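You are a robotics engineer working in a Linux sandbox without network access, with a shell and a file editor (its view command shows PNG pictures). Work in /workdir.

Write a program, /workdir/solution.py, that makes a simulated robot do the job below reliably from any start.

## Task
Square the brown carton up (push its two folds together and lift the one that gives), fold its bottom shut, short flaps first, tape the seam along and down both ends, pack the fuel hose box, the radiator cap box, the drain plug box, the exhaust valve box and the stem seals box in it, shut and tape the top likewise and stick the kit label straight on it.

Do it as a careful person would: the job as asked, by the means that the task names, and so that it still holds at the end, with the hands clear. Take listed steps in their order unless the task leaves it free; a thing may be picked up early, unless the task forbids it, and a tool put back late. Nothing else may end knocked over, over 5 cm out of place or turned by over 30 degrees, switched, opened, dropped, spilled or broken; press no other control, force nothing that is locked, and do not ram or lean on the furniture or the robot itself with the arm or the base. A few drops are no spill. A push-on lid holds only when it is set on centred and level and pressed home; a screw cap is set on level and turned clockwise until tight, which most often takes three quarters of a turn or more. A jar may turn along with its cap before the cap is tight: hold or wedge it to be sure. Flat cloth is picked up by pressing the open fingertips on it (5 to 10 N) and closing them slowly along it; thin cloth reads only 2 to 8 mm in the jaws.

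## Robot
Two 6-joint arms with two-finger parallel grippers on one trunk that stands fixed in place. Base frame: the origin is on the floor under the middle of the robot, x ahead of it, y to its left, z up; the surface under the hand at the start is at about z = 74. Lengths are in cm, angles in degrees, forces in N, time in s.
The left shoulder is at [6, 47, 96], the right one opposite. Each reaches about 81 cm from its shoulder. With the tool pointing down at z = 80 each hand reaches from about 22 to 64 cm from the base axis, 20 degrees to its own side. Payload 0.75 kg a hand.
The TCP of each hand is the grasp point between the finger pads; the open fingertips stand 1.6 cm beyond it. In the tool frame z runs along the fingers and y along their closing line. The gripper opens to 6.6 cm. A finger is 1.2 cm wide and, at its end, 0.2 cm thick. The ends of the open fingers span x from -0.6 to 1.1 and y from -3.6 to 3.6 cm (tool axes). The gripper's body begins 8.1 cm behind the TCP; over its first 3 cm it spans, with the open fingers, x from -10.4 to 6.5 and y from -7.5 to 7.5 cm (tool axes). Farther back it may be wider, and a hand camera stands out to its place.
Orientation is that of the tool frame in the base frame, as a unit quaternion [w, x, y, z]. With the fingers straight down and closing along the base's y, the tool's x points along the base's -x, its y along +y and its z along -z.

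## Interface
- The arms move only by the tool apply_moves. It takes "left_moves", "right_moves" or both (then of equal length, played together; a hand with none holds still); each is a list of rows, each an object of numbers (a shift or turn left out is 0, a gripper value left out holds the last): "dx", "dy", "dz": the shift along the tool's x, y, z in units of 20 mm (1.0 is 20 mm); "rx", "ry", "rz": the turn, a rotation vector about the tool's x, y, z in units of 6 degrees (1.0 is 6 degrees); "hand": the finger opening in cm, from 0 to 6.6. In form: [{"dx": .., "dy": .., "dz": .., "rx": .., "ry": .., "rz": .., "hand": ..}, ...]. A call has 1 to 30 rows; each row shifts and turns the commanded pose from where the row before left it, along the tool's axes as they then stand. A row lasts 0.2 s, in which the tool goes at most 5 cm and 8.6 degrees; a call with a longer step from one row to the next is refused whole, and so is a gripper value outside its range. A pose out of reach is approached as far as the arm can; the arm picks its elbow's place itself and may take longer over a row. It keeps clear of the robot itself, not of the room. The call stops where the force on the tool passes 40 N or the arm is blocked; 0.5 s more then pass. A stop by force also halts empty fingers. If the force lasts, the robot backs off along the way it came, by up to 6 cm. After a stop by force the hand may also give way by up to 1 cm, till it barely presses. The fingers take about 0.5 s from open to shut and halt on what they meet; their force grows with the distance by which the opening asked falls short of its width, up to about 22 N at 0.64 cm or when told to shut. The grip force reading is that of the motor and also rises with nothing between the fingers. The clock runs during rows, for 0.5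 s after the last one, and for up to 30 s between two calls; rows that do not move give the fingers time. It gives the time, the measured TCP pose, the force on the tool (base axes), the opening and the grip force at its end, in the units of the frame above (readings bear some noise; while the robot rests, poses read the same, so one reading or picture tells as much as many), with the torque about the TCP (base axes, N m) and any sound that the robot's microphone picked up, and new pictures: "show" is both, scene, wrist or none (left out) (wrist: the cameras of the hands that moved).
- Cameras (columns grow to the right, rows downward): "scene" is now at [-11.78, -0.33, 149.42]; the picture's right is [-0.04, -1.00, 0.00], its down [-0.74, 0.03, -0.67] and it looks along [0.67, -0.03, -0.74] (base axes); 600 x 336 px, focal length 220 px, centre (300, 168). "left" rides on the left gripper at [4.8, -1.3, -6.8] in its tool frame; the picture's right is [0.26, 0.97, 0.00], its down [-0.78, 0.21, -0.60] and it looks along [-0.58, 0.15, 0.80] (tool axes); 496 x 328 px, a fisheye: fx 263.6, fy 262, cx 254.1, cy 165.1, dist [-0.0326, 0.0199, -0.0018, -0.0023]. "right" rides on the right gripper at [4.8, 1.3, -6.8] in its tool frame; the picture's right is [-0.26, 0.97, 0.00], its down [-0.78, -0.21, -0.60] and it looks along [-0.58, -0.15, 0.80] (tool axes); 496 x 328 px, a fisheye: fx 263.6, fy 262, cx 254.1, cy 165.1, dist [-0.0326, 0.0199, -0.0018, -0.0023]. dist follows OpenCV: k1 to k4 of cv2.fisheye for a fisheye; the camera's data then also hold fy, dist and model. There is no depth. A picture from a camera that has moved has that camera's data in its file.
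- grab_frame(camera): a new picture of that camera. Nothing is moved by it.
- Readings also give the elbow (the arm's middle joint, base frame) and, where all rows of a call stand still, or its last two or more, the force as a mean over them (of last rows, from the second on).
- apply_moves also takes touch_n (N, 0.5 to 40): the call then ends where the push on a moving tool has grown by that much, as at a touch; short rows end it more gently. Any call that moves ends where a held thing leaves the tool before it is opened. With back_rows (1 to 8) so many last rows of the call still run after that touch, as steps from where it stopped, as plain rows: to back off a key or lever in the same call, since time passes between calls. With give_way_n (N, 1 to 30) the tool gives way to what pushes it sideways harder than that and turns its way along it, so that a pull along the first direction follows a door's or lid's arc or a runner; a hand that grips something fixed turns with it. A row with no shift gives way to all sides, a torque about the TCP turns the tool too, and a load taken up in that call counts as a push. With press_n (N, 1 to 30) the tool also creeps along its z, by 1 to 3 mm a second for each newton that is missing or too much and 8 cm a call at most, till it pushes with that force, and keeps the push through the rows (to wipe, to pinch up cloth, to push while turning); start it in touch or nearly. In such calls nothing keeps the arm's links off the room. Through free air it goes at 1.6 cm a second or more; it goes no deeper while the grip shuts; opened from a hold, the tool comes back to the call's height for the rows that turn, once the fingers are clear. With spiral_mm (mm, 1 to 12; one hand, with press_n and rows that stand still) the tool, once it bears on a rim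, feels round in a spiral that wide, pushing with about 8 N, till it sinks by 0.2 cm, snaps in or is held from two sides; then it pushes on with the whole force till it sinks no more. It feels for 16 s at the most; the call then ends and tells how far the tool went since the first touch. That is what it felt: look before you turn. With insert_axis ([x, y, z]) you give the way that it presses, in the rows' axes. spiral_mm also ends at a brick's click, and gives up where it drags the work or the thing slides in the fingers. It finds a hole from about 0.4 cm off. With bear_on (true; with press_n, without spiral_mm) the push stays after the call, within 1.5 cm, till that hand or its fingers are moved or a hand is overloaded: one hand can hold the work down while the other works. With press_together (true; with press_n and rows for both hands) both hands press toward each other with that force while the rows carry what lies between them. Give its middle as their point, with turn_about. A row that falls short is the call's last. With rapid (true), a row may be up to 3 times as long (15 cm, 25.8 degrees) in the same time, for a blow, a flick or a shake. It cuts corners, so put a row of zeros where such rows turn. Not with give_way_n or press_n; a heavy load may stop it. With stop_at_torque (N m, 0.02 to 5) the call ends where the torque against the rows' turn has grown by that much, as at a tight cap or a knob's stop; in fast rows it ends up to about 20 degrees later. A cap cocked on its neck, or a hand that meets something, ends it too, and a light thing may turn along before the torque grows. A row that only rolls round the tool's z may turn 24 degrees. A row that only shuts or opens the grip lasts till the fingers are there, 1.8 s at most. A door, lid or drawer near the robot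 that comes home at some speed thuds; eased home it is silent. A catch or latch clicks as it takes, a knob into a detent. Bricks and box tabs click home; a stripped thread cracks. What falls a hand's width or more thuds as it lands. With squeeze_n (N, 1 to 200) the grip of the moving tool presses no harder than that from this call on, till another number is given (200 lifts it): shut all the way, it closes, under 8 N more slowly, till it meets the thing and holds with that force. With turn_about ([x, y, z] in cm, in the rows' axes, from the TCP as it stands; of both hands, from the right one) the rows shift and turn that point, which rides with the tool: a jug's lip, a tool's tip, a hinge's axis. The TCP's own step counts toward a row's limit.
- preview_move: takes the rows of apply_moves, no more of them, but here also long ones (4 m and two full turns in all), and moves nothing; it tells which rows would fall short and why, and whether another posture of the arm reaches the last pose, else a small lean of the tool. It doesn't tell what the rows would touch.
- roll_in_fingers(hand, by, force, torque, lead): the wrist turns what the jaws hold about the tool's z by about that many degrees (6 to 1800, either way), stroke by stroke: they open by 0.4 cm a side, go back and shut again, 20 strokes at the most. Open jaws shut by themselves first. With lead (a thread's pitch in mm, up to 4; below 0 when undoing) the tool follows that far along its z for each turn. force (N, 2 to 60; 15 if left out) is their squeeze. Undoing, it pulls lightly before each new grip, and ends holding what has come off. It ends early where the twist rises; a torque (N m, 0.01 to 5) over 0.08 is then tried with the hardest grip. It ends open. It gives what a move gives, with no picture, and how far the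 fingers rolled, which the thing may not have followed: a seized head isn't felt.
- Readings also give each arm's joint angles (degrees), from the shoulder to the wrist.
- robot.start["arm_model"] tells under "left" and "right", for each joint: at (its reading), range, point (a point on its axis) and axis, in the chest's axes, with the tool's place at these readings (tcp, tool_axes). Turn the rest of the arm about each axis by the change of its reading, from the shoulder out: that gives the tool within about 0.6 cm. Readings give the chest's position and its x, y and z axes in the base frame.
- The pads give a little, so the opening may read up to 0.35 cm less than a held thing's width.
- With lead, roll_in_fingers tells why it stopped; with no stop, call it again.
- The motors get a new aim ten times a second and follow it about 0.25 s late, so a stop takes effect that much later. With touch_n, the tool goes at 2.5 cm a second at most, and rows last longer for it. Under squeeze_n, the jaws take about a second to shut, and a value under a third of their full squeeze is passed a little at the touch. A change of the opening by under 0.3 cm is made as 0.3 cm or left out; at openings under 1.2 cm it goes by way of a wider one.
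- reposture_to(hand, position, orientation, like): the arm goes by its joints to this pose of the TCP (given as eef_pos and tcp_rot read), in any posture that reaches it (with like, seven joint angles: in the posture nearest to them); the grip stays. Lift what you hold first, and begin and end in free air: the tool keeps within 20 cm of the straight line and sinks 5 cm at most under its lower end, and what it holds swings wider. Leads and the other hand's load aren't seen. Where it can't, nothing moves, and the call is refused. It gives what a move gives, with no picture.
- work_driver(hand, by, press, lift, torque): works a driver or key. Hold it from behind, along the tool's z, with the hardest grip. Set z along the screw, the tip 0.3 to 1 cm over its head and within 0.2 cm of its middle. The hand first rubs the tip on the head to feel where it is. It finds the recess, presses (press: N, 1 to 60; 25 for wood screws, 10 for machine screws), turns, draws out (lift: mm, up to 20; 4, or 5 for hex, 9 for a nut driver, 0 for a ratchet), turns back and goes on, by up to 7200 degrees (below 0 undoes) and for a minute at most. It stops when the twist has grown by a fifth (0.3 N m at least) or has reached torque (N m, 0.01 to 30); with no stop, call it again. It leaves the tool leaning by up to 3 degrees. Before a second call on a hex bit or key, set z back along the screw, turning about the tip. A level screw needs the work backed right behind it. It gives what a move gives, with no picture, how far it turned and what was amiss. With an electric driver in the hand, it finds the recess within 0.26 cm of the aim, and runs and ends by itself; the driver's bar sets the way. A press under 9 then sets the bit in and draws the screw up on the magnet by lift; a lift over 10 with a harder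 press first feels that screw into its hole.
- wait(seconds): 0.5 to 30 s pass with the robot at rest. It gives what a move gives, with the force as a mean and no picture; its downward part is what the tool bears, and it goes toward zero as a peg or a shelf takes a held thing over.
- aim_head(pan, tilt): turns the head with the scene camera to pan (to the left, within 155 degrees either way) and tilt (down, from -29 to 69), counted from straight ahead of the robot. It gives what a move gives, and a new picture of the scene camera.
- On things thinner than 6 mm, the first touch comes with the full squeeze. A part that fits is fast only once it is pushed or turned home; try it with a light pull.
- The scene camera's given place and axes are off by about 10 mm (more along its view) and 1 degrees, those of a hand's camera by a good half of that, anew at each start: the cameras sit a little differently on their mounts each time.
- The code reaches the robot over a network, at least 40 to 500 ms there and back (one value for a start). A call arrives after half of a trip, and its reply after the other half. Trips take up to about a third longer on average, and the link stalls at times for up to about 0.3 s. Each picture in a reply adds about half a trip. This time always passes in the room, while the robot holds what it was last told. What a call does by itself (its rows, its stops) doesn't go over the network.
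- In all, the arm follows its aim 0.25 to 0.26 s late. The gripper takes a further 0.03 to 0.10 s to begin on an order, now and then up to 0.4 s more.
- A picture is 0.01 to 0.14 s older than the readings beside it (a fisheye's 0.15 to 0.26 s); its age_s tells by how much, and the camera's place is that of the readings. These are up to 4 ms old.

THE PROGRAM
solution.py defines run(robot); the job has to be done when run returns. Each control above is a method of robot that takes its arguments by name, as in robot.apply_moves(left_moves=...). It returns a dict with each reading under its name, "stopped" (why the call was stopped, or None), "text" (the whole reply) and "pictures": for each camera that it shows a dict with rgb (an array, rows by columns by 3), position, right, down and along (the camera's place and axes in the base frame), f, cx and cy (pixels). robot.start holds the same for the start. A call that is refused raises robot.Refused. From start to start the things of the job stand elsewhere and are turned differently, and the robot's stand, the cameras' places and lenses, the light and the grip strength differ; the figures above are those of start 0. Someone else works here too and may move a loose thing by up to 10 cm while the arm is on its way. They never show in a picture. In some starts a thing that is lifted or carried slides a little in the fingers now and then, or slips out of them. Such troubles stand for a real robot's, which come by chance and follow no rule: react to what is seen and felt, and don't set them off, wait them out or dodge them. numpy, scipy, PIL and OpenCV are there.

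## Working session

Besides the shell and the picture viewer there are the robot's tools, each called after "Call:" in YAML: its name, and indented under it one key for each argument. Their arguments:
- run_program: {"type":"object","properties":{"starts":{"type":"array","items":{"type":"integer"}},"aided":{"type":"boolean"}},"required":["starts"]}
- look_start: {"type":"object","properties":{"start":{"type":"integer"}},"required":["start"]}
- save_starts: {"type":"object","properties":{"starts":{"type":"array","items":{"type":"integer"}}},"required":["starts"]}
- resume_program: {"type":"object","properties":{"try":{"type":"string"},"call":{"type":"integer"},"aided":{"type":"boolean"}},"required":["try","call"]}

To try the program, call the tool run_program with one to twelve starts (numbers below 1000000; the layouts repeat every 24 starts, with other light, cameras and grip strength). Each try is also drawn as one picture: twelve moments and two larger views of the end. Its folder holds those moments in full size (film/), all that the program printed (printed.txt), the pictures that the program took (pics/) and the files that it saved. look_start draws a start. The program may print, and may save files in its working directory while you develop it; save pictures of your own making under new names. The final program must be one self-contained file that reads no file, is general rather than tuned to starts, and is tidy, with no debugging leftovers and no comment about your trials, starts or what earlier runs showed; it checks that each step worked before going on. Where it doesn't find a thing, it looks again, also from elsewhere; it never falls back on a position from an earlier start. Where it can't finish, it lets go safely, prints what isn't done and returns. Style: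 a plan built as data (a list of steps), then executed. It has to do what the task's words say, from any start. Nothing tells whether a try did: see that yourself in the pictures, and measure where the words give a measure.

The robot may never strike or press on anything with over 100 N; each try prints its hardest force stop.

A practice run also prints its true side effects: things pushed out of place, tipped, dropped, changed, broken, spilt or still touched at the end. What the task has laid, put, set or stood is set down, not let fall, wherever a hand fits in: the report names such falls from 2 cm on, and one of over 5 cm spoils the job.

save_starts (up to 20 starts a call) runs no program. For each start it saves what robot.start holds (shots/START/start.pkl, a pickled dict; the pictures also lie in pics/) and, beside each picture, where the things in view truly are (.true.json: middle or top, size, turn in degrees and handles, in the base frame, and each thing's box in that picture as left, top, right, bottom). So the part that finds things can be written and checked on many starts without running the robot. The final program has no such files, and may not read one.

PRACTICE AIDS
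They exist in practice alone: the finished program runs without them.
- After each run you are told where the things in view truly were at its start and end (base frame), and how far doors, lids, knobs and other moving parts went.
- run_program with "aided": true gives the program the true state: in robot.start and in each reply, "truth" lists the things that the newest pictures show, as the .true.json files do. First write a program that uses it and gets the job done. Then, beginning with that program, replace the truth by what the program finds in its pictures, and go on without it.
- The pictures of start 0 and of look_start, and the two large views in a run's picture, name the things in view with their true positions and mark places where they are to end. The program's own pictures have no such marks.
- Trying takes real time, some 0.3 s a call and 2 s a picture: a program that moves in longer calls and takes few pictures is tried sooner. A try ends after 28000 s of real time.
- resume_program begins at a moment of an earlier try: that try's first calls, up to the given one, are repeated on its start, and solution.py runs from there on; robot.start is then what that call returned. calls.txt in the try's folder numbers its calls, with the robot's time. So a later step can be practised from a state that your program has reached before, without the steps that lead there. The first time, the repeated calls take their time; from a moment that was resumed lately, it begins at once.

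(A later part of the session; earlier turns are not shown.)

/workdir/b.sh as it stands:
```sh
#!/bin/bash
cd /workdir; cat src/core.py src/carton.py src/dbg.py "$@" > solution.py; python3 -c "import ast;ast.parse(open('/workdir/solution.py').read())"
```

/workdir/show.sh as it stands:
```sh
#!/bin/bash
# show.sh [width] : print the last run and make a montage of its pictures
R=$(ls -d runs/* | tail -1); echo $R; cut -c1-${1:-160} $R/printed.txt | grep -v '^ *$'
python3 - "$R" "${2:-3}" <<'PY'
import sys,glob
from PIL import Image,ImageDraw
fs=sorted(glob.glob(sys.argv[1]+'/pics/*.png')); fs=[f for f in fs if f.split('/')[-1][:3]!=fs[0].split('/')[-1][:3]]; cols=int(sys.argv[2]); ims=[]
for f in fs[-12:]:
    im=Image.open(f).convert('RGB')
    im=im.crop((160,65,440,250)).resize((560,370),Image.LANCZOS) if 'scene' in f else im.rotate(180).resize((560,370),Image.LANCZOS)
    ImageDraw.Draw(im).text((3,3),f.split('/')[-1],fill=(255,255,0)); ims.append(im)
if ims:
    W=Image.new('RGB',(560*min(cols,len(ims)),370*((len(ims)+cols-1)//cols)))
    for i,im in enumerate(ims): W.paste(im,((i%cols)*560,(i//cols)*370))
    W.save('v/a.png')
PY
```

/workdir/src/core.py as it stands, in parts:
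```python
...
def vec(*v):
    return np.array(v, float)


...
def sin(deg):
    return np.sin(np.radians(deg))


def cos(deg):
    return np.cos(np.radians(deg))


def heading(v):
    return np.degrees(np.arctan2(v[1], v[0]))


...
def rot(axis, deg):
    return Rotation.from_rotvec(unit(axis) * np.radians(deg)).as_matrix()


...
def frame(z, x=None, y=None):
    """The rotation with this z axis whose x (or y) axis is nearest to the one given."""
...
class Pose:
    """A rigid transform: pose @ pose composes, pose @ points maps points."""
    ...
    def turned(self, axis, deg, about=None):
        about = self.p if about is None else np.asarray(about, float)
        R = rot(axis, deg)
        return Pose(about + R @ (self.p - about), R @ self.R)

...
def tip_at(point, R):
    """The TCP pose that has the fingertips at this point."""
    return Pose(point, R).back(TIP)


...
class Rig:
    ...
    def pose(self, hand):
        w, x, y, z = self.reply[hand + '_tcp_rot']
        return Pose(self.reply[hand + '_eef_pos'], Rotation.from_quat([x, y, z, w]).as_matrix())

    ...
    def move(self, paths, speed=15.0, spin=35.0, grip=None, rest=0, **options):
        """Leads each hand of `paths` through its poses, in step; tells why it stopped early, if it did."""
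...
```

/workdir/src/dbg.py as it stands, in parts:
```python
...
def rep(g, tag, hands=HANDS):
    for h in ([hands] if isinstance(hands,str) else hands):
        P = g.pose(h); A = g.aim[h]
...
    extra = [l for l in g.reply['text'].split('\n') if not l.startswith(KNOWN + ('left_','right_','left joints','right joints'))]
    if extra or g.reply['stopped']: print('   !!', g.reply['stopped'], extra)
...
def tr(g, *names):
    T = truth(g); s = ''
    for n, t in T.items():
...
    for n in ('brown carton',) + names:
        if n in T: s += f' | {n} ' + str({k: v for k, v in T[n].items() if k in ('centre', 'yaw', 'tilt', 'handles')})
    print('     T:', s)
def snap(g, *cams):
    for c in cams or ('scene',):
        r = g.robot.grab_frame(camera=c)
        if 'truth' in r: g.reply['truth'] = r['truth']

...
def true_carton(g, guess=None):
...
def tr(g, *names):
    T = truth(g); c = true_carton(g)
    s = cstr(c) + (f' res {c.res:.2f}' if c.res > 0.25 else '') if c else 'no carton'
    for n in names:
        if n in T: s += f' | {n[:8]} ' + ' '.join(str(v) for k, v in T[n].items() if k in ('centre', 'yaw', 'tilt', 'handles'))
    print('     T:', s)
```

Call:
resume_program:
  try: "012_start5"
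  call: 60
  aided: true

```text
start 5: the program ran to its end; ended at 114 s after 16 calls; force stops 0; side effects: kit carton right is still touched; kit carton left is still touched; picture: runs/013_start5/film.png
truly, at the start (base frame, cm): brown carton middle [38.5, 8.5, 74.2], turned -90.0 degrees; fuel hose box middle [31.5, 28.2, 76.0], turned 21.0 degrees; brown carton inside top [34.0, 8.5, 82.8], turned -90.0 degrees; radiator cap box middle [42.8, 32.2, 76.0], turned 180.0 degrees; drain plug box middle [57.0, 28.3, 75.3], turned -42.0 degrees; exhaust valve box middle [46.1, 44.4, 75.4], turned -96.0 degrees; stem seals box middle [26.6, 38.4, 75.1], turned 62.0 degrees; kit label middle [53.5, -40.5, 81.5], turned -90.0 degrees; brown carton back bottom flap middle [29.1, -8.5, 75.2], turned to 0.0 degrees (shut 90.0, open 0.0); brown carton back wall middle [38.5, -8.5, 75.2], turned to 178.0 degrees (shut 90.0, open 0.0); brown carton front bottom flap middle [29.1, 8.5, 74.2], turned to 0.0 degrees (shut 90.0, open 0.0); brown carton left bottom flap middle [29.5, 12.0, 74.9], turned to 0.0 degrees (shut 90.0, open 0.0); brown carton left wall middle [38.5, 12.0, 74.9], turned to 2.0 degrees (shut 90.0, open 0.0); brown carton back top flap middle [47.9, -8.5, 75.2], turned to 0.0 degrees (shut 90.0, open 0.0); brown carton front top flap middle [47.9, 8.5, 74.2], turned to 0.0 degrees (shut 90.0, open 0.0); brown carton left top flap middle [47.5, 12.0, 74.9], turned to 0.0 degrees (shut 90.0, open 0.0)
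truly, at the end (base frame, cm): fuel hose box middle [28.4, 52.1, 76.0], turned 3.0 degrees; radiator cap box middle [40.2, 56.0, 76.0], turned -179.0 degrees; drain plug box middle [57.0, 28.3, 75.3], turned -42.0 degrees; exhaust valve box middle [45.3, 45.2, 75.4], turned -94.0 degrees; stem seals box middle [26.6, 38.4, 75.1], turned 62.0 degrees; kit label middle [53.5, -40.5, 81.5], turned -90.0 degrees; brown carton right wall middle [44.6, -9.5, 82.0], turned to 45.5 degrees (shut 90.0, open 0.0); brown carton right bottom flap middle [35.6, -9.3, 82.0], turned to 0.0 degrees (shut 90.0, open 0.0); brown carton left wall middle [45.3, 14.7, 80.9], turned to 45.5 degrees (shut 90.0, open 0.0); brown carton back wall middle [44.8, -3.0, 88.0], turned to 134.5 degrees (shut 90.0, open 0.0); brown carton left bottom flap middle [36.3, 15.0, 80.9], turned to 0.0 degrees (shut 90.0, open 0.0); brown carton right top flap middle [53.6, -9.8, 82.0], turned to 0.2 degrees (shut 90.0, open 0.0); brown carton back bottom flap middle [35.4, -2.7, 88.0], turned to 0.1 degrees (shut 90.0, open 0.0); brown carton left top flap middle [54.3, 14.4, 80.9], turned to 0.1 degrees (shut 90.0, open 0.0); brown carton back top flap middle [54.2, -3.3, 88.0], turned to 0.1 degrees (shut 90.0, open 0.0); brown carton front bottom flap middle [35.7, 8.4, 74.9], turned to 0.1 degrees (shut 90.0, open 0.0)
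truly, parts that move: brown carton back bottom flap turns from 90 (shut) to 0 (open) degrees: 0 at the start, 0 to 0.1 on the way, 0.1 at the end; brown carton back wall turns from 90 (shut) to 0 (open) degrees: 178 at the start, 87.3 to 178 on the way, 134.5 at the end; brown carton front bottom flap turns from 90 (shut) to 0 (open) degrees: 0 at the start, 0 to 0.1 on the way, 0.1 at the end; brown carton left bottom flap turns from 90 (shut) to 0 (open) degrees: 0 at the start, 0 to 0 on the way, 0 at the end; brown carton left wall turns from 90 (shut) to 0 (open) degrees: 2 at the start, 2 to 92.7 on the way, 45.5 at the end; brown carton back top flap turns from 90 (shut) to 0 (open) degrees: 0 at the start, 0 to 0.1 on the way, 0.1 at the end; brown carton front top flap turns from 90 (shut) to 0 (open) degrees: 0 at the start, 0 to 0.3 on the way, 0.3 at the end; brown carton left top flap turns from 90 (shut) to 0 (open) degrees: 0 at the start, 0 to 0.2 on the way, 0.1 at the end
```

```bash
cd /workdir; ./show.sh 100
```

```text
runs/013_start5
resumed (np.float64(0.3700000000000241), 40, '../012_start5/state.pkl')
x r #61 p [43.34 -6.2  90.78] e [0.11 0.25 0.99] [ 0.3 -0.6  0.2] F [0.8 0.3 2.3] T [-0.14 -0.07 -0.
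     T: p [45.94  8.17 84.17] u [ 0.06  1.   -0.01] w [ 0.99 -0.06 -0.09] sq 89.0 bot[r0 b0 l0] top[
a80 r #62 p [43.31 -8.09 89.38] e [0.12 0.33 0.92] [ 0.4 -0.5 -0. ] F [ 1.9 -0.4  1.4] T [-0.1  -0.0
     T: p [45.84  7.05 83.88] u [0.06 1.   0.  ] w [ 0.99 -0.06 -0.09] sq 82.4 bot[r0 b0 l0] top[r0 
a70 r #63 p [ 43.27 -10.35  88.23] e [0.12 0.43 0.4 ] [ 0.4  0.2 -0.2] F [1.8 0.4 0.8] T [-0.08 -0.0
     T: p [45.7   5.53 83.47] u [0.05 1.   0.  ] w [ 1.   -0.05 -0.08] sq 71.9 bot[r0 b0 l0] top[r0 
a60 r #64 p [ 43.45 -12.52  87.52] e [0.34 0.47 0.72] [ 0.7 -0.1 -0.3] F [1.5 0.4 0.4] T [-0.06  0. 
     T: p [45.54  4.23 82.88] u [0.05 1.   0.  ] w [ 1.   -0.05 -0.08] sq 62.5 bot[r0 b0 l0] top[r0 
a50 r #65 p [ 43.27 -14.48  86.35] e [0.19 0.51 0.95] [ 0.7 -0.3 -0.2] F [0.8 0.9 1.6] T [-0.11  0. 
     T: p [44.95  3.36 81.92] u [0.05 1.   0.05] w [ 1.   -0.05 -0.01] sq 57.8 bot[r0 b0 l0] top[r0 
a40 r #66 p [ 43.26 -16.25  84.52] e [0.21 0.46 0.84] [ 0.6 -0.5 -0. ] F [0.8 0.4 1.6] T [-0.09 -0.0
     T: p [44.83  2.23 80.95] u [0.05 1.   0.04] w [ 1.   -0.05 -0.  ] sq 47.9 bot[r0 b0 l0] top[r0 
a70 r #67 p [ 42.74 -10.98  86.46] e [-0.41 -0.2  -1.37] [-0.3  2.3 -0.2] F [-0.7 -0.5 -4.3] T [0.09
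     T: p [46.24  3.5  83.96] u [ 0.    0.99 -0.14] w [ 1.   -0.01 -0.07] sq 47.7 bot[r0 b0 l0] top[
a90 r #68 p [42.9  -6.26 88.74] e [-0.33 -0.27  0.06] [-0.1  0.6 -0.1] F [-4.  -3.3  0.9] T [0.05 0.
     T: p [46.68  5.91 87.56] u [-0.02  0.93 -0.36] w [ 1.   -0.01 -0.08] sq 47.7 bot[f0 r0 b0 l0] t
a100 r #69 p [43.07 -3.72 88.9 ] e [-0.21 -0.16  0.44] [0.2 0.1 0. ] F [-3.8 -4.7  1.3] T [0.01 0.03
     T: p [46.57  7.74 88.96] u [-0.03  0.87 -0.49] w [ 1.    0.   -0.05] sq 47.7 bot[f0 r0 b0 l0] t
a107 r #70 p [43.31 -2.19 88.78] e [ 0.01 -0.29  0.72] [ 0.4 -0.  -0.2] F [-3.  -7.4  3. ] T [ 0.   
     T: p [46.75  8.73 89.76] u [-0.04  0.84 -0.55] w [ 1.    0.01 -0.05] sq 47.1 bot[f0 r0 b0 l0] t
a90 r #72 p [43.13 -5.74 87.59] e [-0.1   0.25 -1.09] [-0.5  1.6 -0.3] F [ 4.5  3.5 -3.1] T [-0.07 -
     T: p [45.36  5.97 87.  ] u [ 0.01  0.92 -0.4 ] w [ 1.   -0.01 -0.  ] sq 45.4 bot[r0 b0 l0] top[
a80 r #73 p [43.09 -8.14 87.36] e [-0.1   0.28 -1.1 ] [-0.5  1.7 -0.2] F [ 4.6  2.6 -2.8] T [-0.05 -
     T: p [45.25  4.74 85.46] u [ 0.01  0.96 -0.29] w [ 1.   -0.01 -0.  ] sq 45.4 bot[r0 b0 l0] top[
a70 r #74 p [ 43.02 -10.45  86.84] e [-0.13  0.33 -0.99] [-0.3  1.7 -0.3] F [ 5.5  2.6 -4.5] T [-0.0
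     T: p [45.12  3.79 83.95] u [ 0.02  0.98 -0.2 ] w [ 1.   -0.02 -0.  ] sq 45.5 bot[r0 b0 l0] top[
a60 r #75 p [ 42.92 -12.79  85.92] e [-0.19  0.2  -0.88] [-0.2  1.6 -0.3] F [ 4.4  2.1 -3.3] T [-0.0
     T: p [44.97  3.   82.45] u [ 0.03  0.99 -0.11] w [ 1.   -0.03 -0.  ] sq 45.5 bot[r0 b0 l0] top[
a50 r #76 p [ 43.04 -14.58  85.45] e [-0.04  0.41  0.05] [ 0.3  0.6 -0.1] F [ 2.2  0.3 -1.1] T [-0.1
     T: p [44.95  2.59 81.47] u [ 0.03  1.   -0.06] w [ 1.   -0.03 -0.  ] sq 45.5 bot[r0 b0 l0] top[
```

```bash
cd /workdir; cat > src/e2.py <<'EOF'
def main(g, mem):
    g.robot.n=60
    c=true_carton(g); tr(g)
    C=Pose([*c.pose.p[:2],74+8.85],rot(Z,heading(c.pose.R[:,0])-90))
    a=g.aim['left']
    g.move({'right':g.aim['right']+vec(0.5,-0.3,1)})
    g.move({'left':[a+vec(0,2,1.5),a+vec(0,4,10)]},grip={'left':6.6}); rep(g,'away','left'); tr(g)
    RLh=frame(-Y,x=-X); RRh=frame(Y,x=-Z)
    def L(d): return tip_at([0,12.35+d,0],RLh)
    def R(d): return tip_at([0,-12.35-d,0],RRh)
    g.move({'left':[C@L(4)+3*Z,C@L(3),C@L(0)]}); rep(g,'wall','left'); tr(g); snap(g)
    def RR(t): return frame([0.0, sin(t), -cos(t)], x=[0,-cos(t),-sin(t)])
    for y,z,t in [(-13.5,9,50),(-14.5,7,70),(-14,4,90),(-13.5,0,90),(-12,0,90)]:
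        g.move({'right':C@tip_at([0,y,z],RR(t))},speed=6); rep(g,'slide','right'); tr(g)
    g.move({'right':C@R(-1.2),'left':C@L(-1.2)},grip={'right':5}); rep(g,'pinch'); tr(g); snap(g)
    D=Pose([38,2,74+19])
    g.move({'right':[C@R(-1.2)+8*Z,D@R(-1.2)],'left':[C@L(-1.2)+8*Z,D@L(-1.2)]},speed=8); rep(g,'lift'); tr(g)
    E=D.turned(Y,90)
    g.move({'right':E@R(-1.2),'left':E@L(-1.2)},spin=25); rep(g,'rot'); tr(g); snap(g)
    E=E+-5.6*Z
    g.move({'right':E@R(-1.2),'left':E@L(-1.2)},speed=5); rep(g,'down'); tr(g)
    g.move({'right':E@R(1),'left':E@L(1)},speed=5);  tr(g)
    g.move({'right':E@R(8),'left':E@L(8)},speed=5);  tr(g); 
    g.reply=g.robot.wait(seconds=10); snap(g); tr(g)
EOF
./b.sh src/e2.py
```

```text
(no output)
```

Call:
resume_program:
  try: "012_start5"
  call: 60
  aided: true

```text
start 5: the program ran to its end; ended at 133 s after 19 calls; force stops 0; side effects: none; picture: runs/014_start5/film.png
truly, at the start (base frame, cm): brown carton middle [38.5, 8.5, 74.2], turned -90.0 degrees; fuel hose box middle [31.5, 28.2, 76.0], turned 21.0 degrees; brown carton inside top [34.0, 8.5, 82.8], turned -90.0 degrees; radiator cap box middle [42.8, 32.2, 76.0], turned 180.0 degrees; drain plug box middle [57.0, 28.3, 75.3], turned -42.0 degrees; exhaust valve box middle [46.1, 44.4, 75.4], turned -96.0 degrees; stem seals box middle [26.6, 38.4, 75.1], turned 62.0 degrees; kit label middle [53.5, -40.5, 81.5], turned -90.0 degrees; brown carton back bottom flap middle [29.1, -8.5, 75.2], turned to 0.0 degrees (shut 90.0, open 0.0); brown carton back wall middle [38.5, -8.5, 75.2], turned to 178.0 degrees (shut 90.0, open 0.0); brown carton front bottom flap middle [29.1, 8.5, 74.2], turned to 0.0 degrees (shut 90.0, open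 0.0); brown carton left bottom flap middle [29.5, 12.0, 74.9], turned to 0.0 degrees (shut 90.0, open 0.0); brown carton left wall middle [38.5, 12.0, 74.9], turned to 2.0 degrees (shut 90.0, open 0.0); brown carton back top flap middle [47.9, -8.5, 75.2], turned to 0.0 degrees (shut 90.0, open 0.0); brown carton front top flap middle [47.9, 8.5, 74.2], turned to 0.0 degrees (shut 90.0, open 0.0); brown carton left top flap middle [47.5, 12.0, 74.9], turned to 0.0 degrees (shut 90.0, open 0.0)
truly, at the end (base frame, cm): brown carton middle [28.7, 5.5, 87.6], turned -89.0 degrees; fuel hose box middle [28.4, 52.1, 76.0], turned 3.0 degrees; brown carton inside top [37.3, 5.6, 92.1], turned -89.0 degrees; radiator cap box middle [40.2, 56.0, 76.0], turned -179.0 degrees; drain plug box middle [57.2, 28.6, 75.3], turned -42.0 degrees; exhaust valve box middle [45.7, 45.3, 75.4], turned -97.0 degrees; stem seals box middle [26.6, 38.4, 75.1], turned 62.0 degrees; kit label middle [53.5, -40.5, 81.5], turned -90.0 degrees; brown carton right wall middle [36.9, -9.7, 87.6], turned to 68.3 degrees (shut 90.0, open 0.0); brown carton left wall middle [36.7, 14.7, 87.6], turned to 68.3 degrees (shut 90.0, open 0.0); brown carton right top flap middle [36.9, -9.7, 78.7], turned to 0.2 degrees (shut 90.0, open 0.0); brown carton left top flap middle [36.7, 14.6, 78.7], turned to 0.5 degrees (shut 90.0, open 0.0); brown carton right bottom flap middle [36.9, -9.7, 96.6], turned to -0.0 degrees (shut 90.0, open 0.0); brown carton left bottom flap middle [36.7, 14.7, 96.6], turned to 0.0 degrees (shut 90.0, open 0.0); brown carton back wall middle [44.9, -0.5, 87.6], turned to 111.7 degrees (shut 90.0, open 0.0); brown carton back top flap middle [44.9, -0.5, 78.3], turned to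 0.5 degrees (shut 90.0, open 0.0)
truly, parts that move: brown carton back bottom flap turns from 90 (shut) to 0 (open) degrees: 0 at the start, 0 to 0.1 on the way, 0.1 at the end; brown carton back wall turns from 90 (shut) to 0 (open) degrees: 178 at the start, 76.1 to 178 on the way, 111.7 at the end; brown carton front bottom flap turns from 90 (shut) to 0 (open) degrees: 0 at the start, 0 to 0 on the way, 0 at the end; brown carton left bottom flap turns from 90 (shut) to 0 (open) degrees: 0 at the start, 0 to 0 on the way, 0 at the end; brown carton left wall turns from 90 (shut) to 0 (open) degrees: 2 at the start, 2 to 104 on the way, 68.3 at the end; brown carton back top flap turns from 90 (shut) to 0 (open) degrees: 0 at the start, 0 to 0.6 on the way, 0.5 at the end; brown carton front top flap turns from 90 (shut) to 0 (open) degrees: 0 at the start, 0 to 0.4 on the way, 0.4 at the end; brown carton left top flap turns from 90 (shut) to 0 (open) degrees: 0 at the start, 0 to 0.5 on the way, 0.5 at the end
```

```bash
cd /workdir; ./show.sh 160
```

```text
runs/014_start5
resumed (np.float64(0.0), 60, '../013_start5/state.pkl')
     T: p [44.7   8.85 83.48] u [0.06 1.   0.05] w [ 1.   -0.06 -0.  ] sq 92.7 bot[r0 b0 l0] top[r0 b0 l0]
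away l #62 p [43.81 25.6  84.01] e [ 0.09 -0.15 -0.76] [ 0.1  0.7 -0.1] F [ 4.1 -1.6 -2.2] T [ 0.07 -0.11  0.11] w 6.6 q [ 12  26 111  58  52  60]
     T: p [42.6  11.41 82.45] u [ 0.01  1.   -0.  ] w [ 1.   -0.01 -0.  ] sq 72.3 bot[r0 b0 l0] top[r0 b0 l0]
wall l #63 p [46.57 24.66 83.77] e [1.07 1.88 0.92] [-0.8 -0.1  2.4] F [-4.4 17.1  8.1] T [ 0.42  0.03 -0.2 ] w 6.49 q [  3  51 101  92  90 -63]
     T: p [42.2  10.99 82.26] u [ 0.07  1.   -0.  ] w [ 1.   -0.07  0.  ] sq 68.7 bot[r0 l0] top[r0 b0 l0]
slide r #65 p [44.27 -6.16 92.01] e [ 0.41 -0.31 -0.87] [-0.8  0.6  0.1] F [ 5.1 -2.6  0.8] T [-0.04  0.07  0.17] w 2.52 q [ 34  28  91  60  44 -91]
     T: p [41.8  10.56 82.39] u [0.1 1.  0. ] w [ 1.  -0.1 -0. ] sq 70.9 bot[r0 b0 l0] top[r0 b0 l0]
slide r #66 p [44.09 -7.02 91.44] e [0.3  0.11 1.04] [ 0.2 -0.8 -0. ] F [ 1.6 -1.7  2.5] T [-0.07 -0.04 -0.09] w 2.52 q [  30   31  102   98   52 -130]
     T: p [41.3   9.88 82.63] u [0.1  0.99 0.  ] w [ 0.99 -0.1  -0.  ] sq 76.0 bot[r0 b0 l0] top[r0 b0 l0]
slide r #67 p [43.92 -6.78 87.42] e [ 0.11 -0.06  0.57] [-0.1  0.2 -0.2] F [-3.8 -4.4  2.5] T [-0.07 -0.01 -0.05] w 2.52 q [  29   46  101  118   73 -151]
     T: p [41.24  9.64 82.57] u [ 0.1  1.  -0. ] w [ 1.  -0.1 -0. ] sq 75.6 bot[r0 b0 l0] top[r0 b0 l0]
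slide r #68 p [44.03 -6.4  83.5 ] e [ 0.19 -0.18  0.65] [ 0.2  0.3 -0.6] F [-3.2 -4.9  4.7] T [-0.06 -0.01 -0.03] w 2.52 q [  29   52   98  120   75 -154]
     T: p [41.24  9.25 82.35] u [ 0.09  1.   -0.  ] w [ 1.   -0.09  0.  ] sq 70.0 bot[r0 b0 l0] top[r0 b0 l0]
slide r #69 p [44.72 -5.57 83.52] e [ 0.8  -0.84  0.67] [ 0.5  0.  -1.4] F [ -4.7 -12.3   5. ] T [ 0.13 -0.07 -0.01] w 2.52 q [  30   53   96  121   74 -154]
     T: p [41.67  9.77 82.56] u [ 0.07  1.   -0.  ] w [ 1.   -0.07 -0.  ] sq 74.3 bot[r0 b0 l0] top[r0 b0 l0]
pinch l #70 p [46.41 23.27 83.55] e [0.98 1.69 0.7 ] [-0.8  0.1  2.4] F [-3.2 16.6  8.2] T [ 0.37  0.04 -0.16] w 6.49 q [  5  52 101  94  89 -63]
pinch r #70 p [45.25 -4.96 83.89] e [ 1.28 -1.08  1.04] [ 0.9 -0.1 -1.8] F [ -4.  -15.1   6.5] T [ 0.2  -0.08 -0.19] w 5.0 q [  31   54   94  122   73 -153]
     T: p [42.84  9.88 82.82] u [ 0.03  1.   -0.  ] w [ 1.   -0.03  0.  ] sq 84.9 bot[r0 b0 l0] top[r0 b0 l0]
lift l #72 p [39.24 16.19 91.93] e [ 1.24  1.44 -1.07] [0.6 1.2 2. ] F [ 3.  18.1 -4.6] T [ 0.05 -0.06 -0.18] w 6.6 q [ 18  31 122 108  80 -63]
lift r #72 p [ 39.41 -11.73  92.01] e [ 1.41 -0.98 -0.99] [-0.5  1.7 -2.7] F [  6.  -15.8  -4.7] T [-0.22  0.04 -0.49] w 5.03 q [  25   32  118  114   76 -151]
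     T: p [36.4   2.86 91.07] u [-0.02  1.    0.01] w [ 1.    0.02 -0.01] sq 90.5 bot[r0 l0] top[r0 b0 l0]
rot l #73 p [39.28 16.09 92.1 ] e [ 1.28  1.34 -0.9 ] [0.6 0.9 2.4] F [ 3.3 20.2 -6.4] T [ 0.01 -0.12 -0.13] w 6.6 q [ 19  30 122 109  80  27]
rot r #73 p [ 38.76 -11.7   92.49] e [ 0.76 -0.95 -0.51] [ 0.2  1.2 -1.2] F [ -1.7 -19.9  -0.7] T [ 0.52 -0.07  0.21] w 5.03 q [ 25  32 118 113  77 -62]
     T: p [38.23  2.63 95.66] u [0.13 0.99 0.07] w [-0.01  0.08 -1.  ] sq 104.0 bot[r0 l0] top[r0 b0 l0]
down l #75 p [39.07 16.02 87.39] e [ 1.07  1.27 -0.01] [0.7 0.5 2.5] F [-2.9 18.3 -0.1] T [ 0.25 -0.06 -0.08] w 6.6 q [ 19  39 120 110  82  20]
down r #75 p [ 38.85 -11.69  88.14] e [ 0.85 -0.94  0.74] [ 0.5  0.4 -1.5] F [ -5.5 -17.6   4.9] T [ 0.35 -0.03  0.2 ] w 5.03 q [ 25  39 117 115  80 -68]
     T: p [38.15  2.62 91.11] u [0.12 0.99 0.05] w [-0.    0.05 -1.  ] sq 103.0 bot[r0 l0] top[f0 r0 b0 l0]
     T: p [37.06  2.48 87.72] u [ 0.01  1.   -0.  ] w [ 0. -0. -1.] sq 70.0 bot[r-0 b0 l0] top[r0 b1 l0]
     T: p [36.8   2.5  87.64] u [-0.01  1.   -0.  ] w [ 0. -0. -1.] sq 68.3 bot[r-0 b0 l0] top[r0 b0 l0]
     T: p [36.8   2.5  87.64] u [-0.01  1.   -0.  ] w [ 0. -0. -1.] sq 68.3 bot[r-0 l0] top[r0 b0 l0]
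```

View /workdir/v/a.png

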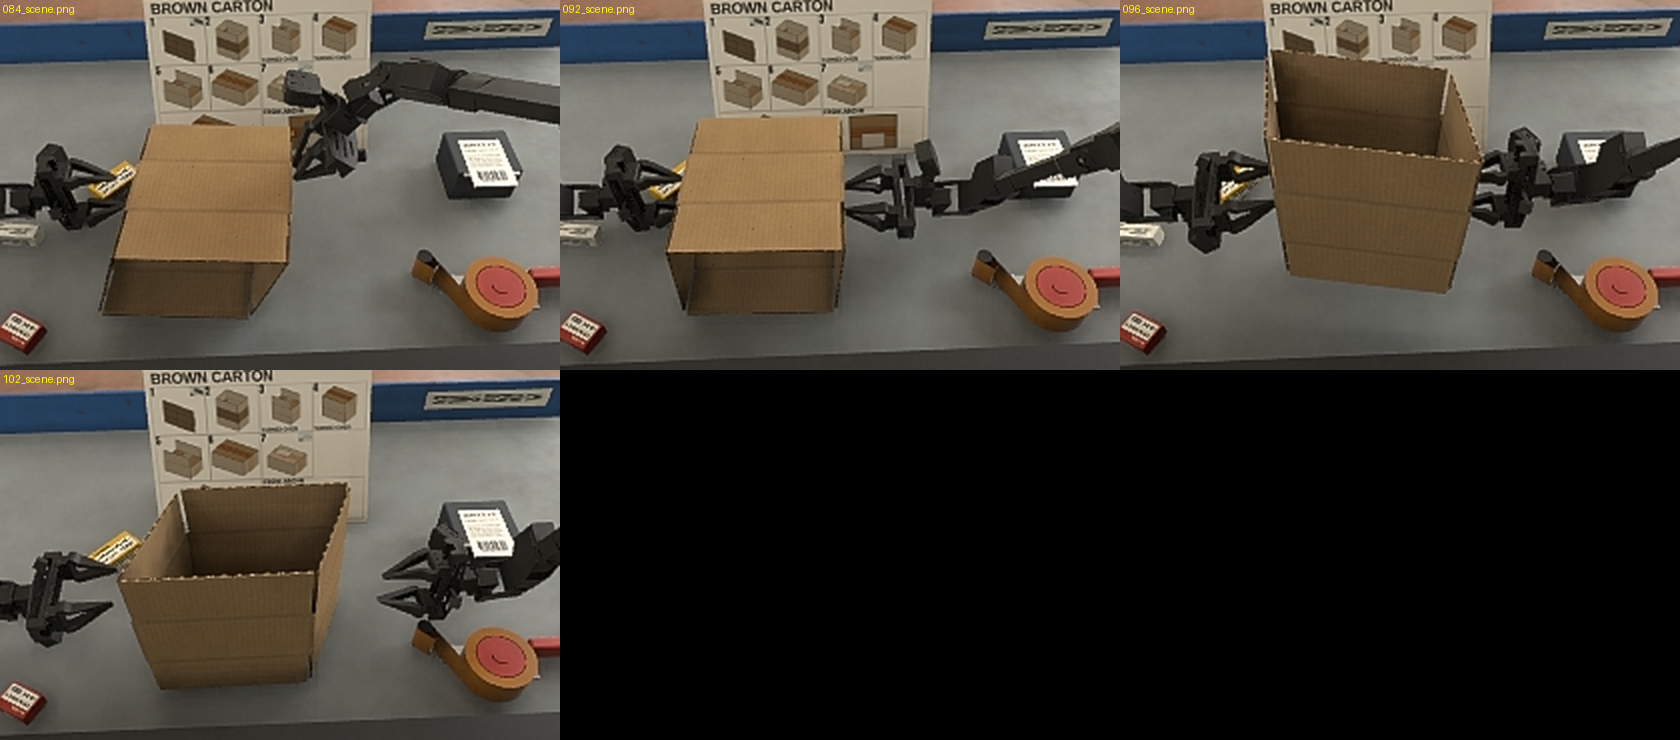

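```bash
cd /workdir && ls && ls src && cat src/core.py && cat src/carton.py && cat src/dbg.py && cat b.sh show.sh
```

```text
b.sh
mont.py
pics
runs
shots
show.sh
solution.py
src
start0
tools.py
v
carton.py
core.py
dbg.py
e1.py
e2.py
explore_base.py
import numpy as np
import cv2
from scipy.optimize import least_squares
from scipy.spatial.transform import Rotation

X, Y, Z = np.eye(3)
TABLE = 74.0
HANDS = ('left', 'right')


# ---------------------------------------------------------------- geometry

def vec(*v):
    return np.array(v, float)


def unit(v):
    v = np.asarray(v, float)
    return v / np.linalg.norm(v)


def sin(deg):
    return np.sin(np.radians(deg))


def cos(deg):
    return np.cos(np.radians(deg))


def heading(v):
    return np.degrees(np.arctan2(v[1], v[0]))


def wrap(deg, period=360):
    return (deg + period / 2) % period - period / 2


def rot(axis, deg):
    return Rotation.from_rotvec(unit(axis) * np.radians(deg)).as_matrix()


def turn_vector(R):
    return np.degrees(Rotation.from_matrix(R).as_rotvec())


def turn_matrix(v):
    return Rotation.from_rotvec(np.radians(v)).as_matrix()


def frame(z, x=None, y=None):
    """The rotation with this z axis whose x (or y) axis is nearest to the one given."""
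    z = unit(z)
    if x is None:
        x = np.cross(y, z)
    x = unit(np.asarray(x, float) - z * np.dot(x, z))
    return np.column_stack([x, np.cross(z, x), z])


class Pose:
    """A rigid transform: pose @ pose composes, pose @ points maps points."""

    def __init__(self, p=(0, 0, 0), R=np.eye(3)):
        self.p, self.R = np.array(p, float), np.array(R, float)

    def __matmul__(self, other):
        if isinstance(other, Pose):
            return Pose(self.p + self.R @ other.p, self.R @ other.R)
        return np.asarray(other, float) @ self.R.T + self.p

    def __add__(self, shift):
        return Pose(self.p + shift, self.R)

    def inv(self):
        return Pose(-self.R.T @ self.p, self.R.T)

    def back(self, distance):
        return self + -distance * self.R[:, 2]

    def turned(self, axis, deg, about=None):
        about = self.p if about is None else np.asarray(about, float)
        R = rot(axis, deg)
        return Pose(about + R @ (self.p - about), R @ self.R)

    def toward(self, other, share):
        turn = turn_vector(self.R.T @ other.R)
        return Pose(self.p + share * (other.p - self.p), self.R @ turn_matrix(share * turn))

    def gap(self, other):
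        return np.linalg.norm(self.p - other.p), np.linalg.norm(turn_vector(self.R.T @ other.R))


DOWN = frame(-Z, x=-X)
TIP = 1.6


def tip_at(point, R):
    """The TCP pose that has the fingertips at this point."""
    return Pose(point, R).back(TIP)


# ---------------------------------------------------------------- arms

SHOULDER = {'left': vec(6, 47, 96), 'right': vec(6, -47, 96)}
MIRROR = {'left': -1, 'right': 1}
UPPER_ARM, FOREARM, WRIST_TO_TCP, CRANK = 30.585, 30.0, 19.98, 11.227
JOINT_RANGE = np.array([[-175, 175], [-104, 70], [16, 178], [-175, 175], [-105, 126], [-175, 175]], float)


def joints_for(hand, pose, near=None):
    """The six joint angles for a TCP pose (wrist posture nearest to `near`), or None."""
    wrist = pose.back(WRIST_TO_TCP).p - SHOULDER[hand]
    d = np.linalg.norm(wrist)
    if not 8 < d < UPPER_ARM + FOREARM:
        return None
    swing = heading(wrist)
    lean = heading((wrist[2], np.hypot(*wrist[:2])))
    upper = lean - CRANK - np.degrees(np.arccos((UPPER_ARM**2 + d * d - FOREARM**2) / (2 * UPPER_ARM * d)))
    fore = lean + np.degrees(np.arccos((FOREARM**2 + d * d - UPPER_ARM**2) / (2 * FOREARM * d)))
    M = (rot(Z, swing) @ rot(Y, fore)).T @ pose.R
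    roll, bend, spin = heading(M[:, 2]), np.degrees(np.arccos(np.clip(M[2, 2], -1, 1))), heading((-M[2, 0], M[2, 1]))
    m = MIRROR[hand]
    q = vec(m * swing, upper, fore - upper, m * roll, bend, m * spin)
    if near is not None and abs(wrap(q[3] - near[3])) > 90:
        q[3:] = wrap(q[3] + 180), -bend, wrap(q[5] + 180)
    if near is not None:
        q[[3, 5]] = near[[3, 5]] + wrap(q[[3, 5]] - near[[3, 5]])
    return q


def joint_room(q):
    """How many degrees the joints stay off their nearest limit."""
    return -99.0 if q is None else float(min((q - JOINT_RANGE[:, 0]).min(), (JOINT_RANGE[:, 1] - q).min()))


class Trouble(Exception):
    """A step did not work."""


class Rig:
    """The robot, driven by absolute poses."""

    def __init__(self, robot):
        self.robot, self.reply = robot, robot.start
        self.aim = {hand: self.pose(hand) for hand in HANDS}

    def pose(self, hand):
        w, x, y, z = self.reply[hand + '_tcp_rot']
        return Pose(self.reply[hand + '_eef_pos'], Rotation.from_quat([x, y, z, w]).as_matrix())

    def joints(self, hand):
        return np.delete(self.reply[hand + '_joint angles'], 2)

    def force(self, hand):
        return np.array(self.reply[hand + '_force'])

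    def opening(self, hand):
        return self.reply[hand + '_gripper_width']

    def move(self, paths, speed=15.0, spin=35.0, grip=None, rest=0, **options):
        """Leads each hand of `paths` through its poses, in step; tells why it stopped early, if it did."""
        paths = {hand: [self.aim[hand]] + (path if isinstance(path, list) else [path]) for hand, path in paths.items()}
        poses = {hand: [path[0]] for hand, path in paths.items()}
        for leg in range(1, max(map(len, paths.values()))):
            ends = {hand: (path[min(leg, len(path)) - 1], path[min(leg, len(path) - 1)]) for hand, path in paths.items()}
            gaps = np.array([a.gap(b) for a, b in ends.values()])
            count = max(1, int(np.ceil((gaps / (0.2 * vec(speed, spin))).max() - 1e-6)))
            for hand, (a, b) in ends.items():
                poses[hand] += [a.toward(b, (i + 1) / count) for i in range(count)]
        rows = {}
        for hand, track in poses.items():
            q = self.joints(hand)
            for pose in track[1:]:
                q = joints_for(hand, pose, q)
                if joint_room(q) < 0:
                    raise Trouble(f'the {hand} hand cannot reach {np.round(pose.p)} {q}')
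            track += [track[-1]] * rest
            rows[hand] = [self._row(a.inv() @ b, (grip or {}).get(hand)) for a, b in zip(track, track[1:])]
        total = len(next(iter(rows.values())))
        for first in range(0, total, 30):
            chunk = {hand + '_moves': rows[hand][first:first + 30] for hand in rows}
            self.reply = self.robot.apply_moves(**chunk, **options)
            if self.reply['stopped']:
                self.aim.update({hand: self.pose(hand) for hand in rows})
                return self.reply['stopped']
            self.aim.update({hand: poses[hand][min(first + 30, total)] for hand in rows})
        return None

    @staticmethod
    def _row(step, opening):
        row = dict(zip(('dx', 'dy', 'dz', 'rx', 'ry', 'rz'), map(float, [*step.p / 2, *turn_vector(step.R) / 6])))
        return row if opening is None else {**row, 'hand': float(opening)}

    def grip(self, openings, **options):
        return self.move({hand: self.aim[hand] for hand in openings}, grip=openings, rest=1, **options)


# ---------------------------------------------------------------- the carton

LENGTH, WIDTH, CARD, FLAP = 24.0, 17.0, 0.35, 8.6
WALLS = ('front', 'right', 'back', 'left')
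HINGE_HEIGHT = {'front': 5.08, 'back': 5.08, 'right': 4.7, 'left': 4.7}
ENDS = {'bottom': -1, 'top': 1}


class Carton:
    """Own axes: x toward the left wall, y from front to back, z from bottom to top; origin in the middle."""

    def __init__(self, pose, square=90.0, flaps=None):
        self.pose, self.square = pose, square
        self.flaps = {(wall, end): 0.0 for wall in WALLS for end in ENDS} | (flaps or {})

    def wall(self, name):
        """Own-axes middle, direction along, outward normal and length of a wall."""
        side = vec(-cos(self.square), sin(self.square), 0)
        middle, along, length = {'front': (-side * WIDTH / 2, X, LENGTH), 'back': (side * WIDTH / 2, -X, LENGTH),
                                 'left': (X * LENGTH / 2, side, WIDTH), 'right': (-X * LENGTH / 2, -side, WIDTH)}[name]
        out = np.cross(along, Z)
        return middle + out * CARD / 2, along, out, length

    def flap(self, name, end):
        """Own-axes middle of the hinge, direction along it, direction to the free edge and length of a flap."""
        middle, along, out, length = self.wall(name)
        angle = self.flaps[name, end]
        return middle + Z * ENDS[end] * HINGE_HEIGHT[name], along, Z * ENDS[end] * cos(angle) - out * sin(angle), length - 0.6

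np.set_printoptions(precision=2, suppress=True, linewidth=200)
KNOWN = ('stopped','text','clock','truth','pictures','chest position','chest axes','head pan, tilt','stops so far')
def rep(g, tag, hands=HANDS):
    for h in ([hands] if isinstance(hands,str) else hands):
        P = g.pose(h); A = g.aim[h]
        print(f'{tag} {h[0]} #{g.robot.n} p', P.p, 'e', P.p - A.p, turn_vector(P.R @ A.R.T).round(1), 'F', g.force(h), 'T', np.array(g.reply[h+'_torque']), 'w', g.opening(h), 'q', g.joints(h).round().astype(int))
    extra = [l for l in g.reply['text'].split('\n') if not l.startswith(KNOWN + ('left_','right_','left joints','right joints'))]
    if extra or g.reply['stopped']: print('   !!', g.reply['stopped'], extra)
def truth(g):
    return {t['name'].replace('brown carton ', ''): t for t in g.reply.get('truth', [])}
def tr(g, *names):
    T = truth(g); s = ''
    for n, t in T.items():
        if 'now' in t: s += ''.join(w[0] for w in n.split()).upper() + f'={t["now"]:.1f} '
    for n in ('brown carton',) + names:
        if n in T: s += f' | {n} ' + str({k: v for k, v in T[n].items() if k in ('centre', 'yaw', 'tilt', 'handles')})
    print('     T:', s)
def snap(g, *cams):
    for c in cams or ('scene',):
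        r = g.robot.grab_frame(camera=c)
        if 'truth' in r: g.reply['truth'] = r['truth']

import pickle, glob, os, copy
def _key(r): return (r['clock'], tuple(r['left_eef_pos']), tuple(r['right_eef_pos']))
class Spy:
    def __init__(s, robot):
        s._r = robot; s.start = robot.start; s.Refused = robot.Refused; s.n = 0; s.g = None; s.mem = {}
    def dump(s):
        if s.g is not None:
            with open('state.pkl', 'ab') as f: pickle.dump((_key(s.g.reply), s.n, {h: (a.p, a.R) for h, a in s.g.aim.items()}, s.mem), f)
    def __getattr__(s, name):
        f = getattr(s._r, name)
        def call(**kw):
            s.dump(); r = f(**kw); s.n += 1
            return r
        return call
def run(robot):
    spy = Spy(robot); g = Rig(spy)
    if robot.start['clock'] > 0:
        k = _key(robot.start); best = None
        for fn in sorted(glob.glob('../*/state.pkl'))[::-1][:60]:
            with open(fn, 'rb') as f:
                while True:
                    try: e = pickle.load(f)
                    except EOFError: break
                    d = abs(e[0][0] - k[0]) + np.abs(np.array(e[0][1:]) - np.array(k[1:])).sum()
                    if best is None or d < best[0] - 1e-9: best = (d, e, fn)
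            if best and best[0] < 1e-6: break
        print('resumed', best and (best[0], best[1][1], best[2]))
        if best and best[0] < 1.5:
            e = best[1]; g.aim = {h: Pose(*a) for h, a in e[2].items()}; spy.mem = e[3]; spy.n = e[1]
    spy.g = g
    try: main(g, spy.mem)
    except Trouble as e: print('TROUBLE', e)
    finally: spy.dump(); print(' ' * 3000)

def true_carton(g, guess=None):
    T = truth(g) if not isinstance(g, dict) else g
    sq = [T[w + ' wall']['now'] if w != 'back' else 180 - T['back wall']['now'] for w in WALLS if w + ' wall' in T]
    fl = {(w, e): T[f'{w} {e} flap']['now'] for w in WALLS for e in ENDS if f'{w} {e} flap' in T}
    c = Carton(Pose(), sq[0] if sq else 90, fl); A = []; B = []
    if 'brown carton' in T: A.append(c.wall('front')[0]); B.append(T['brown carton']['centre'])
    for w in WALLS:
        if w + ' wall' in T: A.append(c.wall(w)[0]); B.append(T[w + ' wall']['centre'])
    for (w, e) in fl:
        h, al, d, _ = c.flap(w, e); t = T[f'{w} {e} flap']
        A += [h, h + d * FLAP / 2]; B += [t['pivot'], t['centre']]
    if len(A) < 4: return None
    A = np.array(A); B = np.array(B)
    R = Rotation.align_vectors(B - B.mean(0), A - A.mean(0))[0].as_matrix()
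    c.pose = Pose(B.mean(0) - R @ A.mean(0), R); c.res = np.abs(c.pose @ A - B).max(); c.seen = fl; c.sq_seen = bool(sq)
    return c
def cstr(c):
    seen = getattr(c, 'seen', c.flaps)
    f = lambda e: ' '.join(f'{w[0]}{c.flaps[w, e]:.0f}' for w in WALLS if (w, e) in seen)
    return f'p {c.pose.p} u {c.pose.R[:,0]} w {c.pose.R[:,2]} sq {c.square:.1f} bot[{f("bottom")}] top[{f("top")}]'
def tr(g, *names):
    T = truth(g); c = true_carton(g)
    s = cstr(c) + (f' res {c.res:.2f}' if c.res > 0.25 else '') if c else 'no carton'
    for n in names:
        if n in T: s += f' | {n[:8]} ' + ' '.join(str(v) for k, v in T[n].items() if k in ('centre', 'yaw', 'tilt', 'handles'))
    print('     T:', s)
#!/bin/bash
cd /workdir; cat src/core.py src/carton.py src/dbg.py "$@" > solution.py; python3 -c "import ast;ast.parse(open('/workdir/solution.py').read())"
#!/bin/bash
# show.sh [width] : print the last run and make a montage of its pictures
R=$(ls -d runs/* | tail -1); echo $R; cut -c1-${1:-160} $R/printed.txt | grep -v '^ *$'
python3 - "$R" "${2:-3}" <<'PY'
import sys,glob
from PIL import Image,ImageDraw
fs=sorted(glob.glob(sys.argv[1]+'/pics/*.png')); fs=[f for f in fs if f.split('/')[-1][:3]!=fs[0].split('/')[-1][:3]]; cols=int(sys.argv[2]); ims=[]
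for f in fs[-12:]:
    im=Image.open(f).convert('RGB')
    im=im.crop((160,65,440,250)).resize((560,370),Image.LANCZOS) if 'scene' in f else im.rotate(180).resize((560,370),Image.LANCZOS)
    ImageDraw.Draw(im).text((3,3),f.split('/')[-1],fill=(255,255,0)); ims.append(im)
if ims:
    W=Image.new('RGB',(560*min(cols,len(ims)),370*((len(ims)+cols-1)//cols)))
    for i,im in enumerate(ims): W.paste(im,((i%cols)*560,(i//cols)*370))
    W.save('v/a.png')
PY
```

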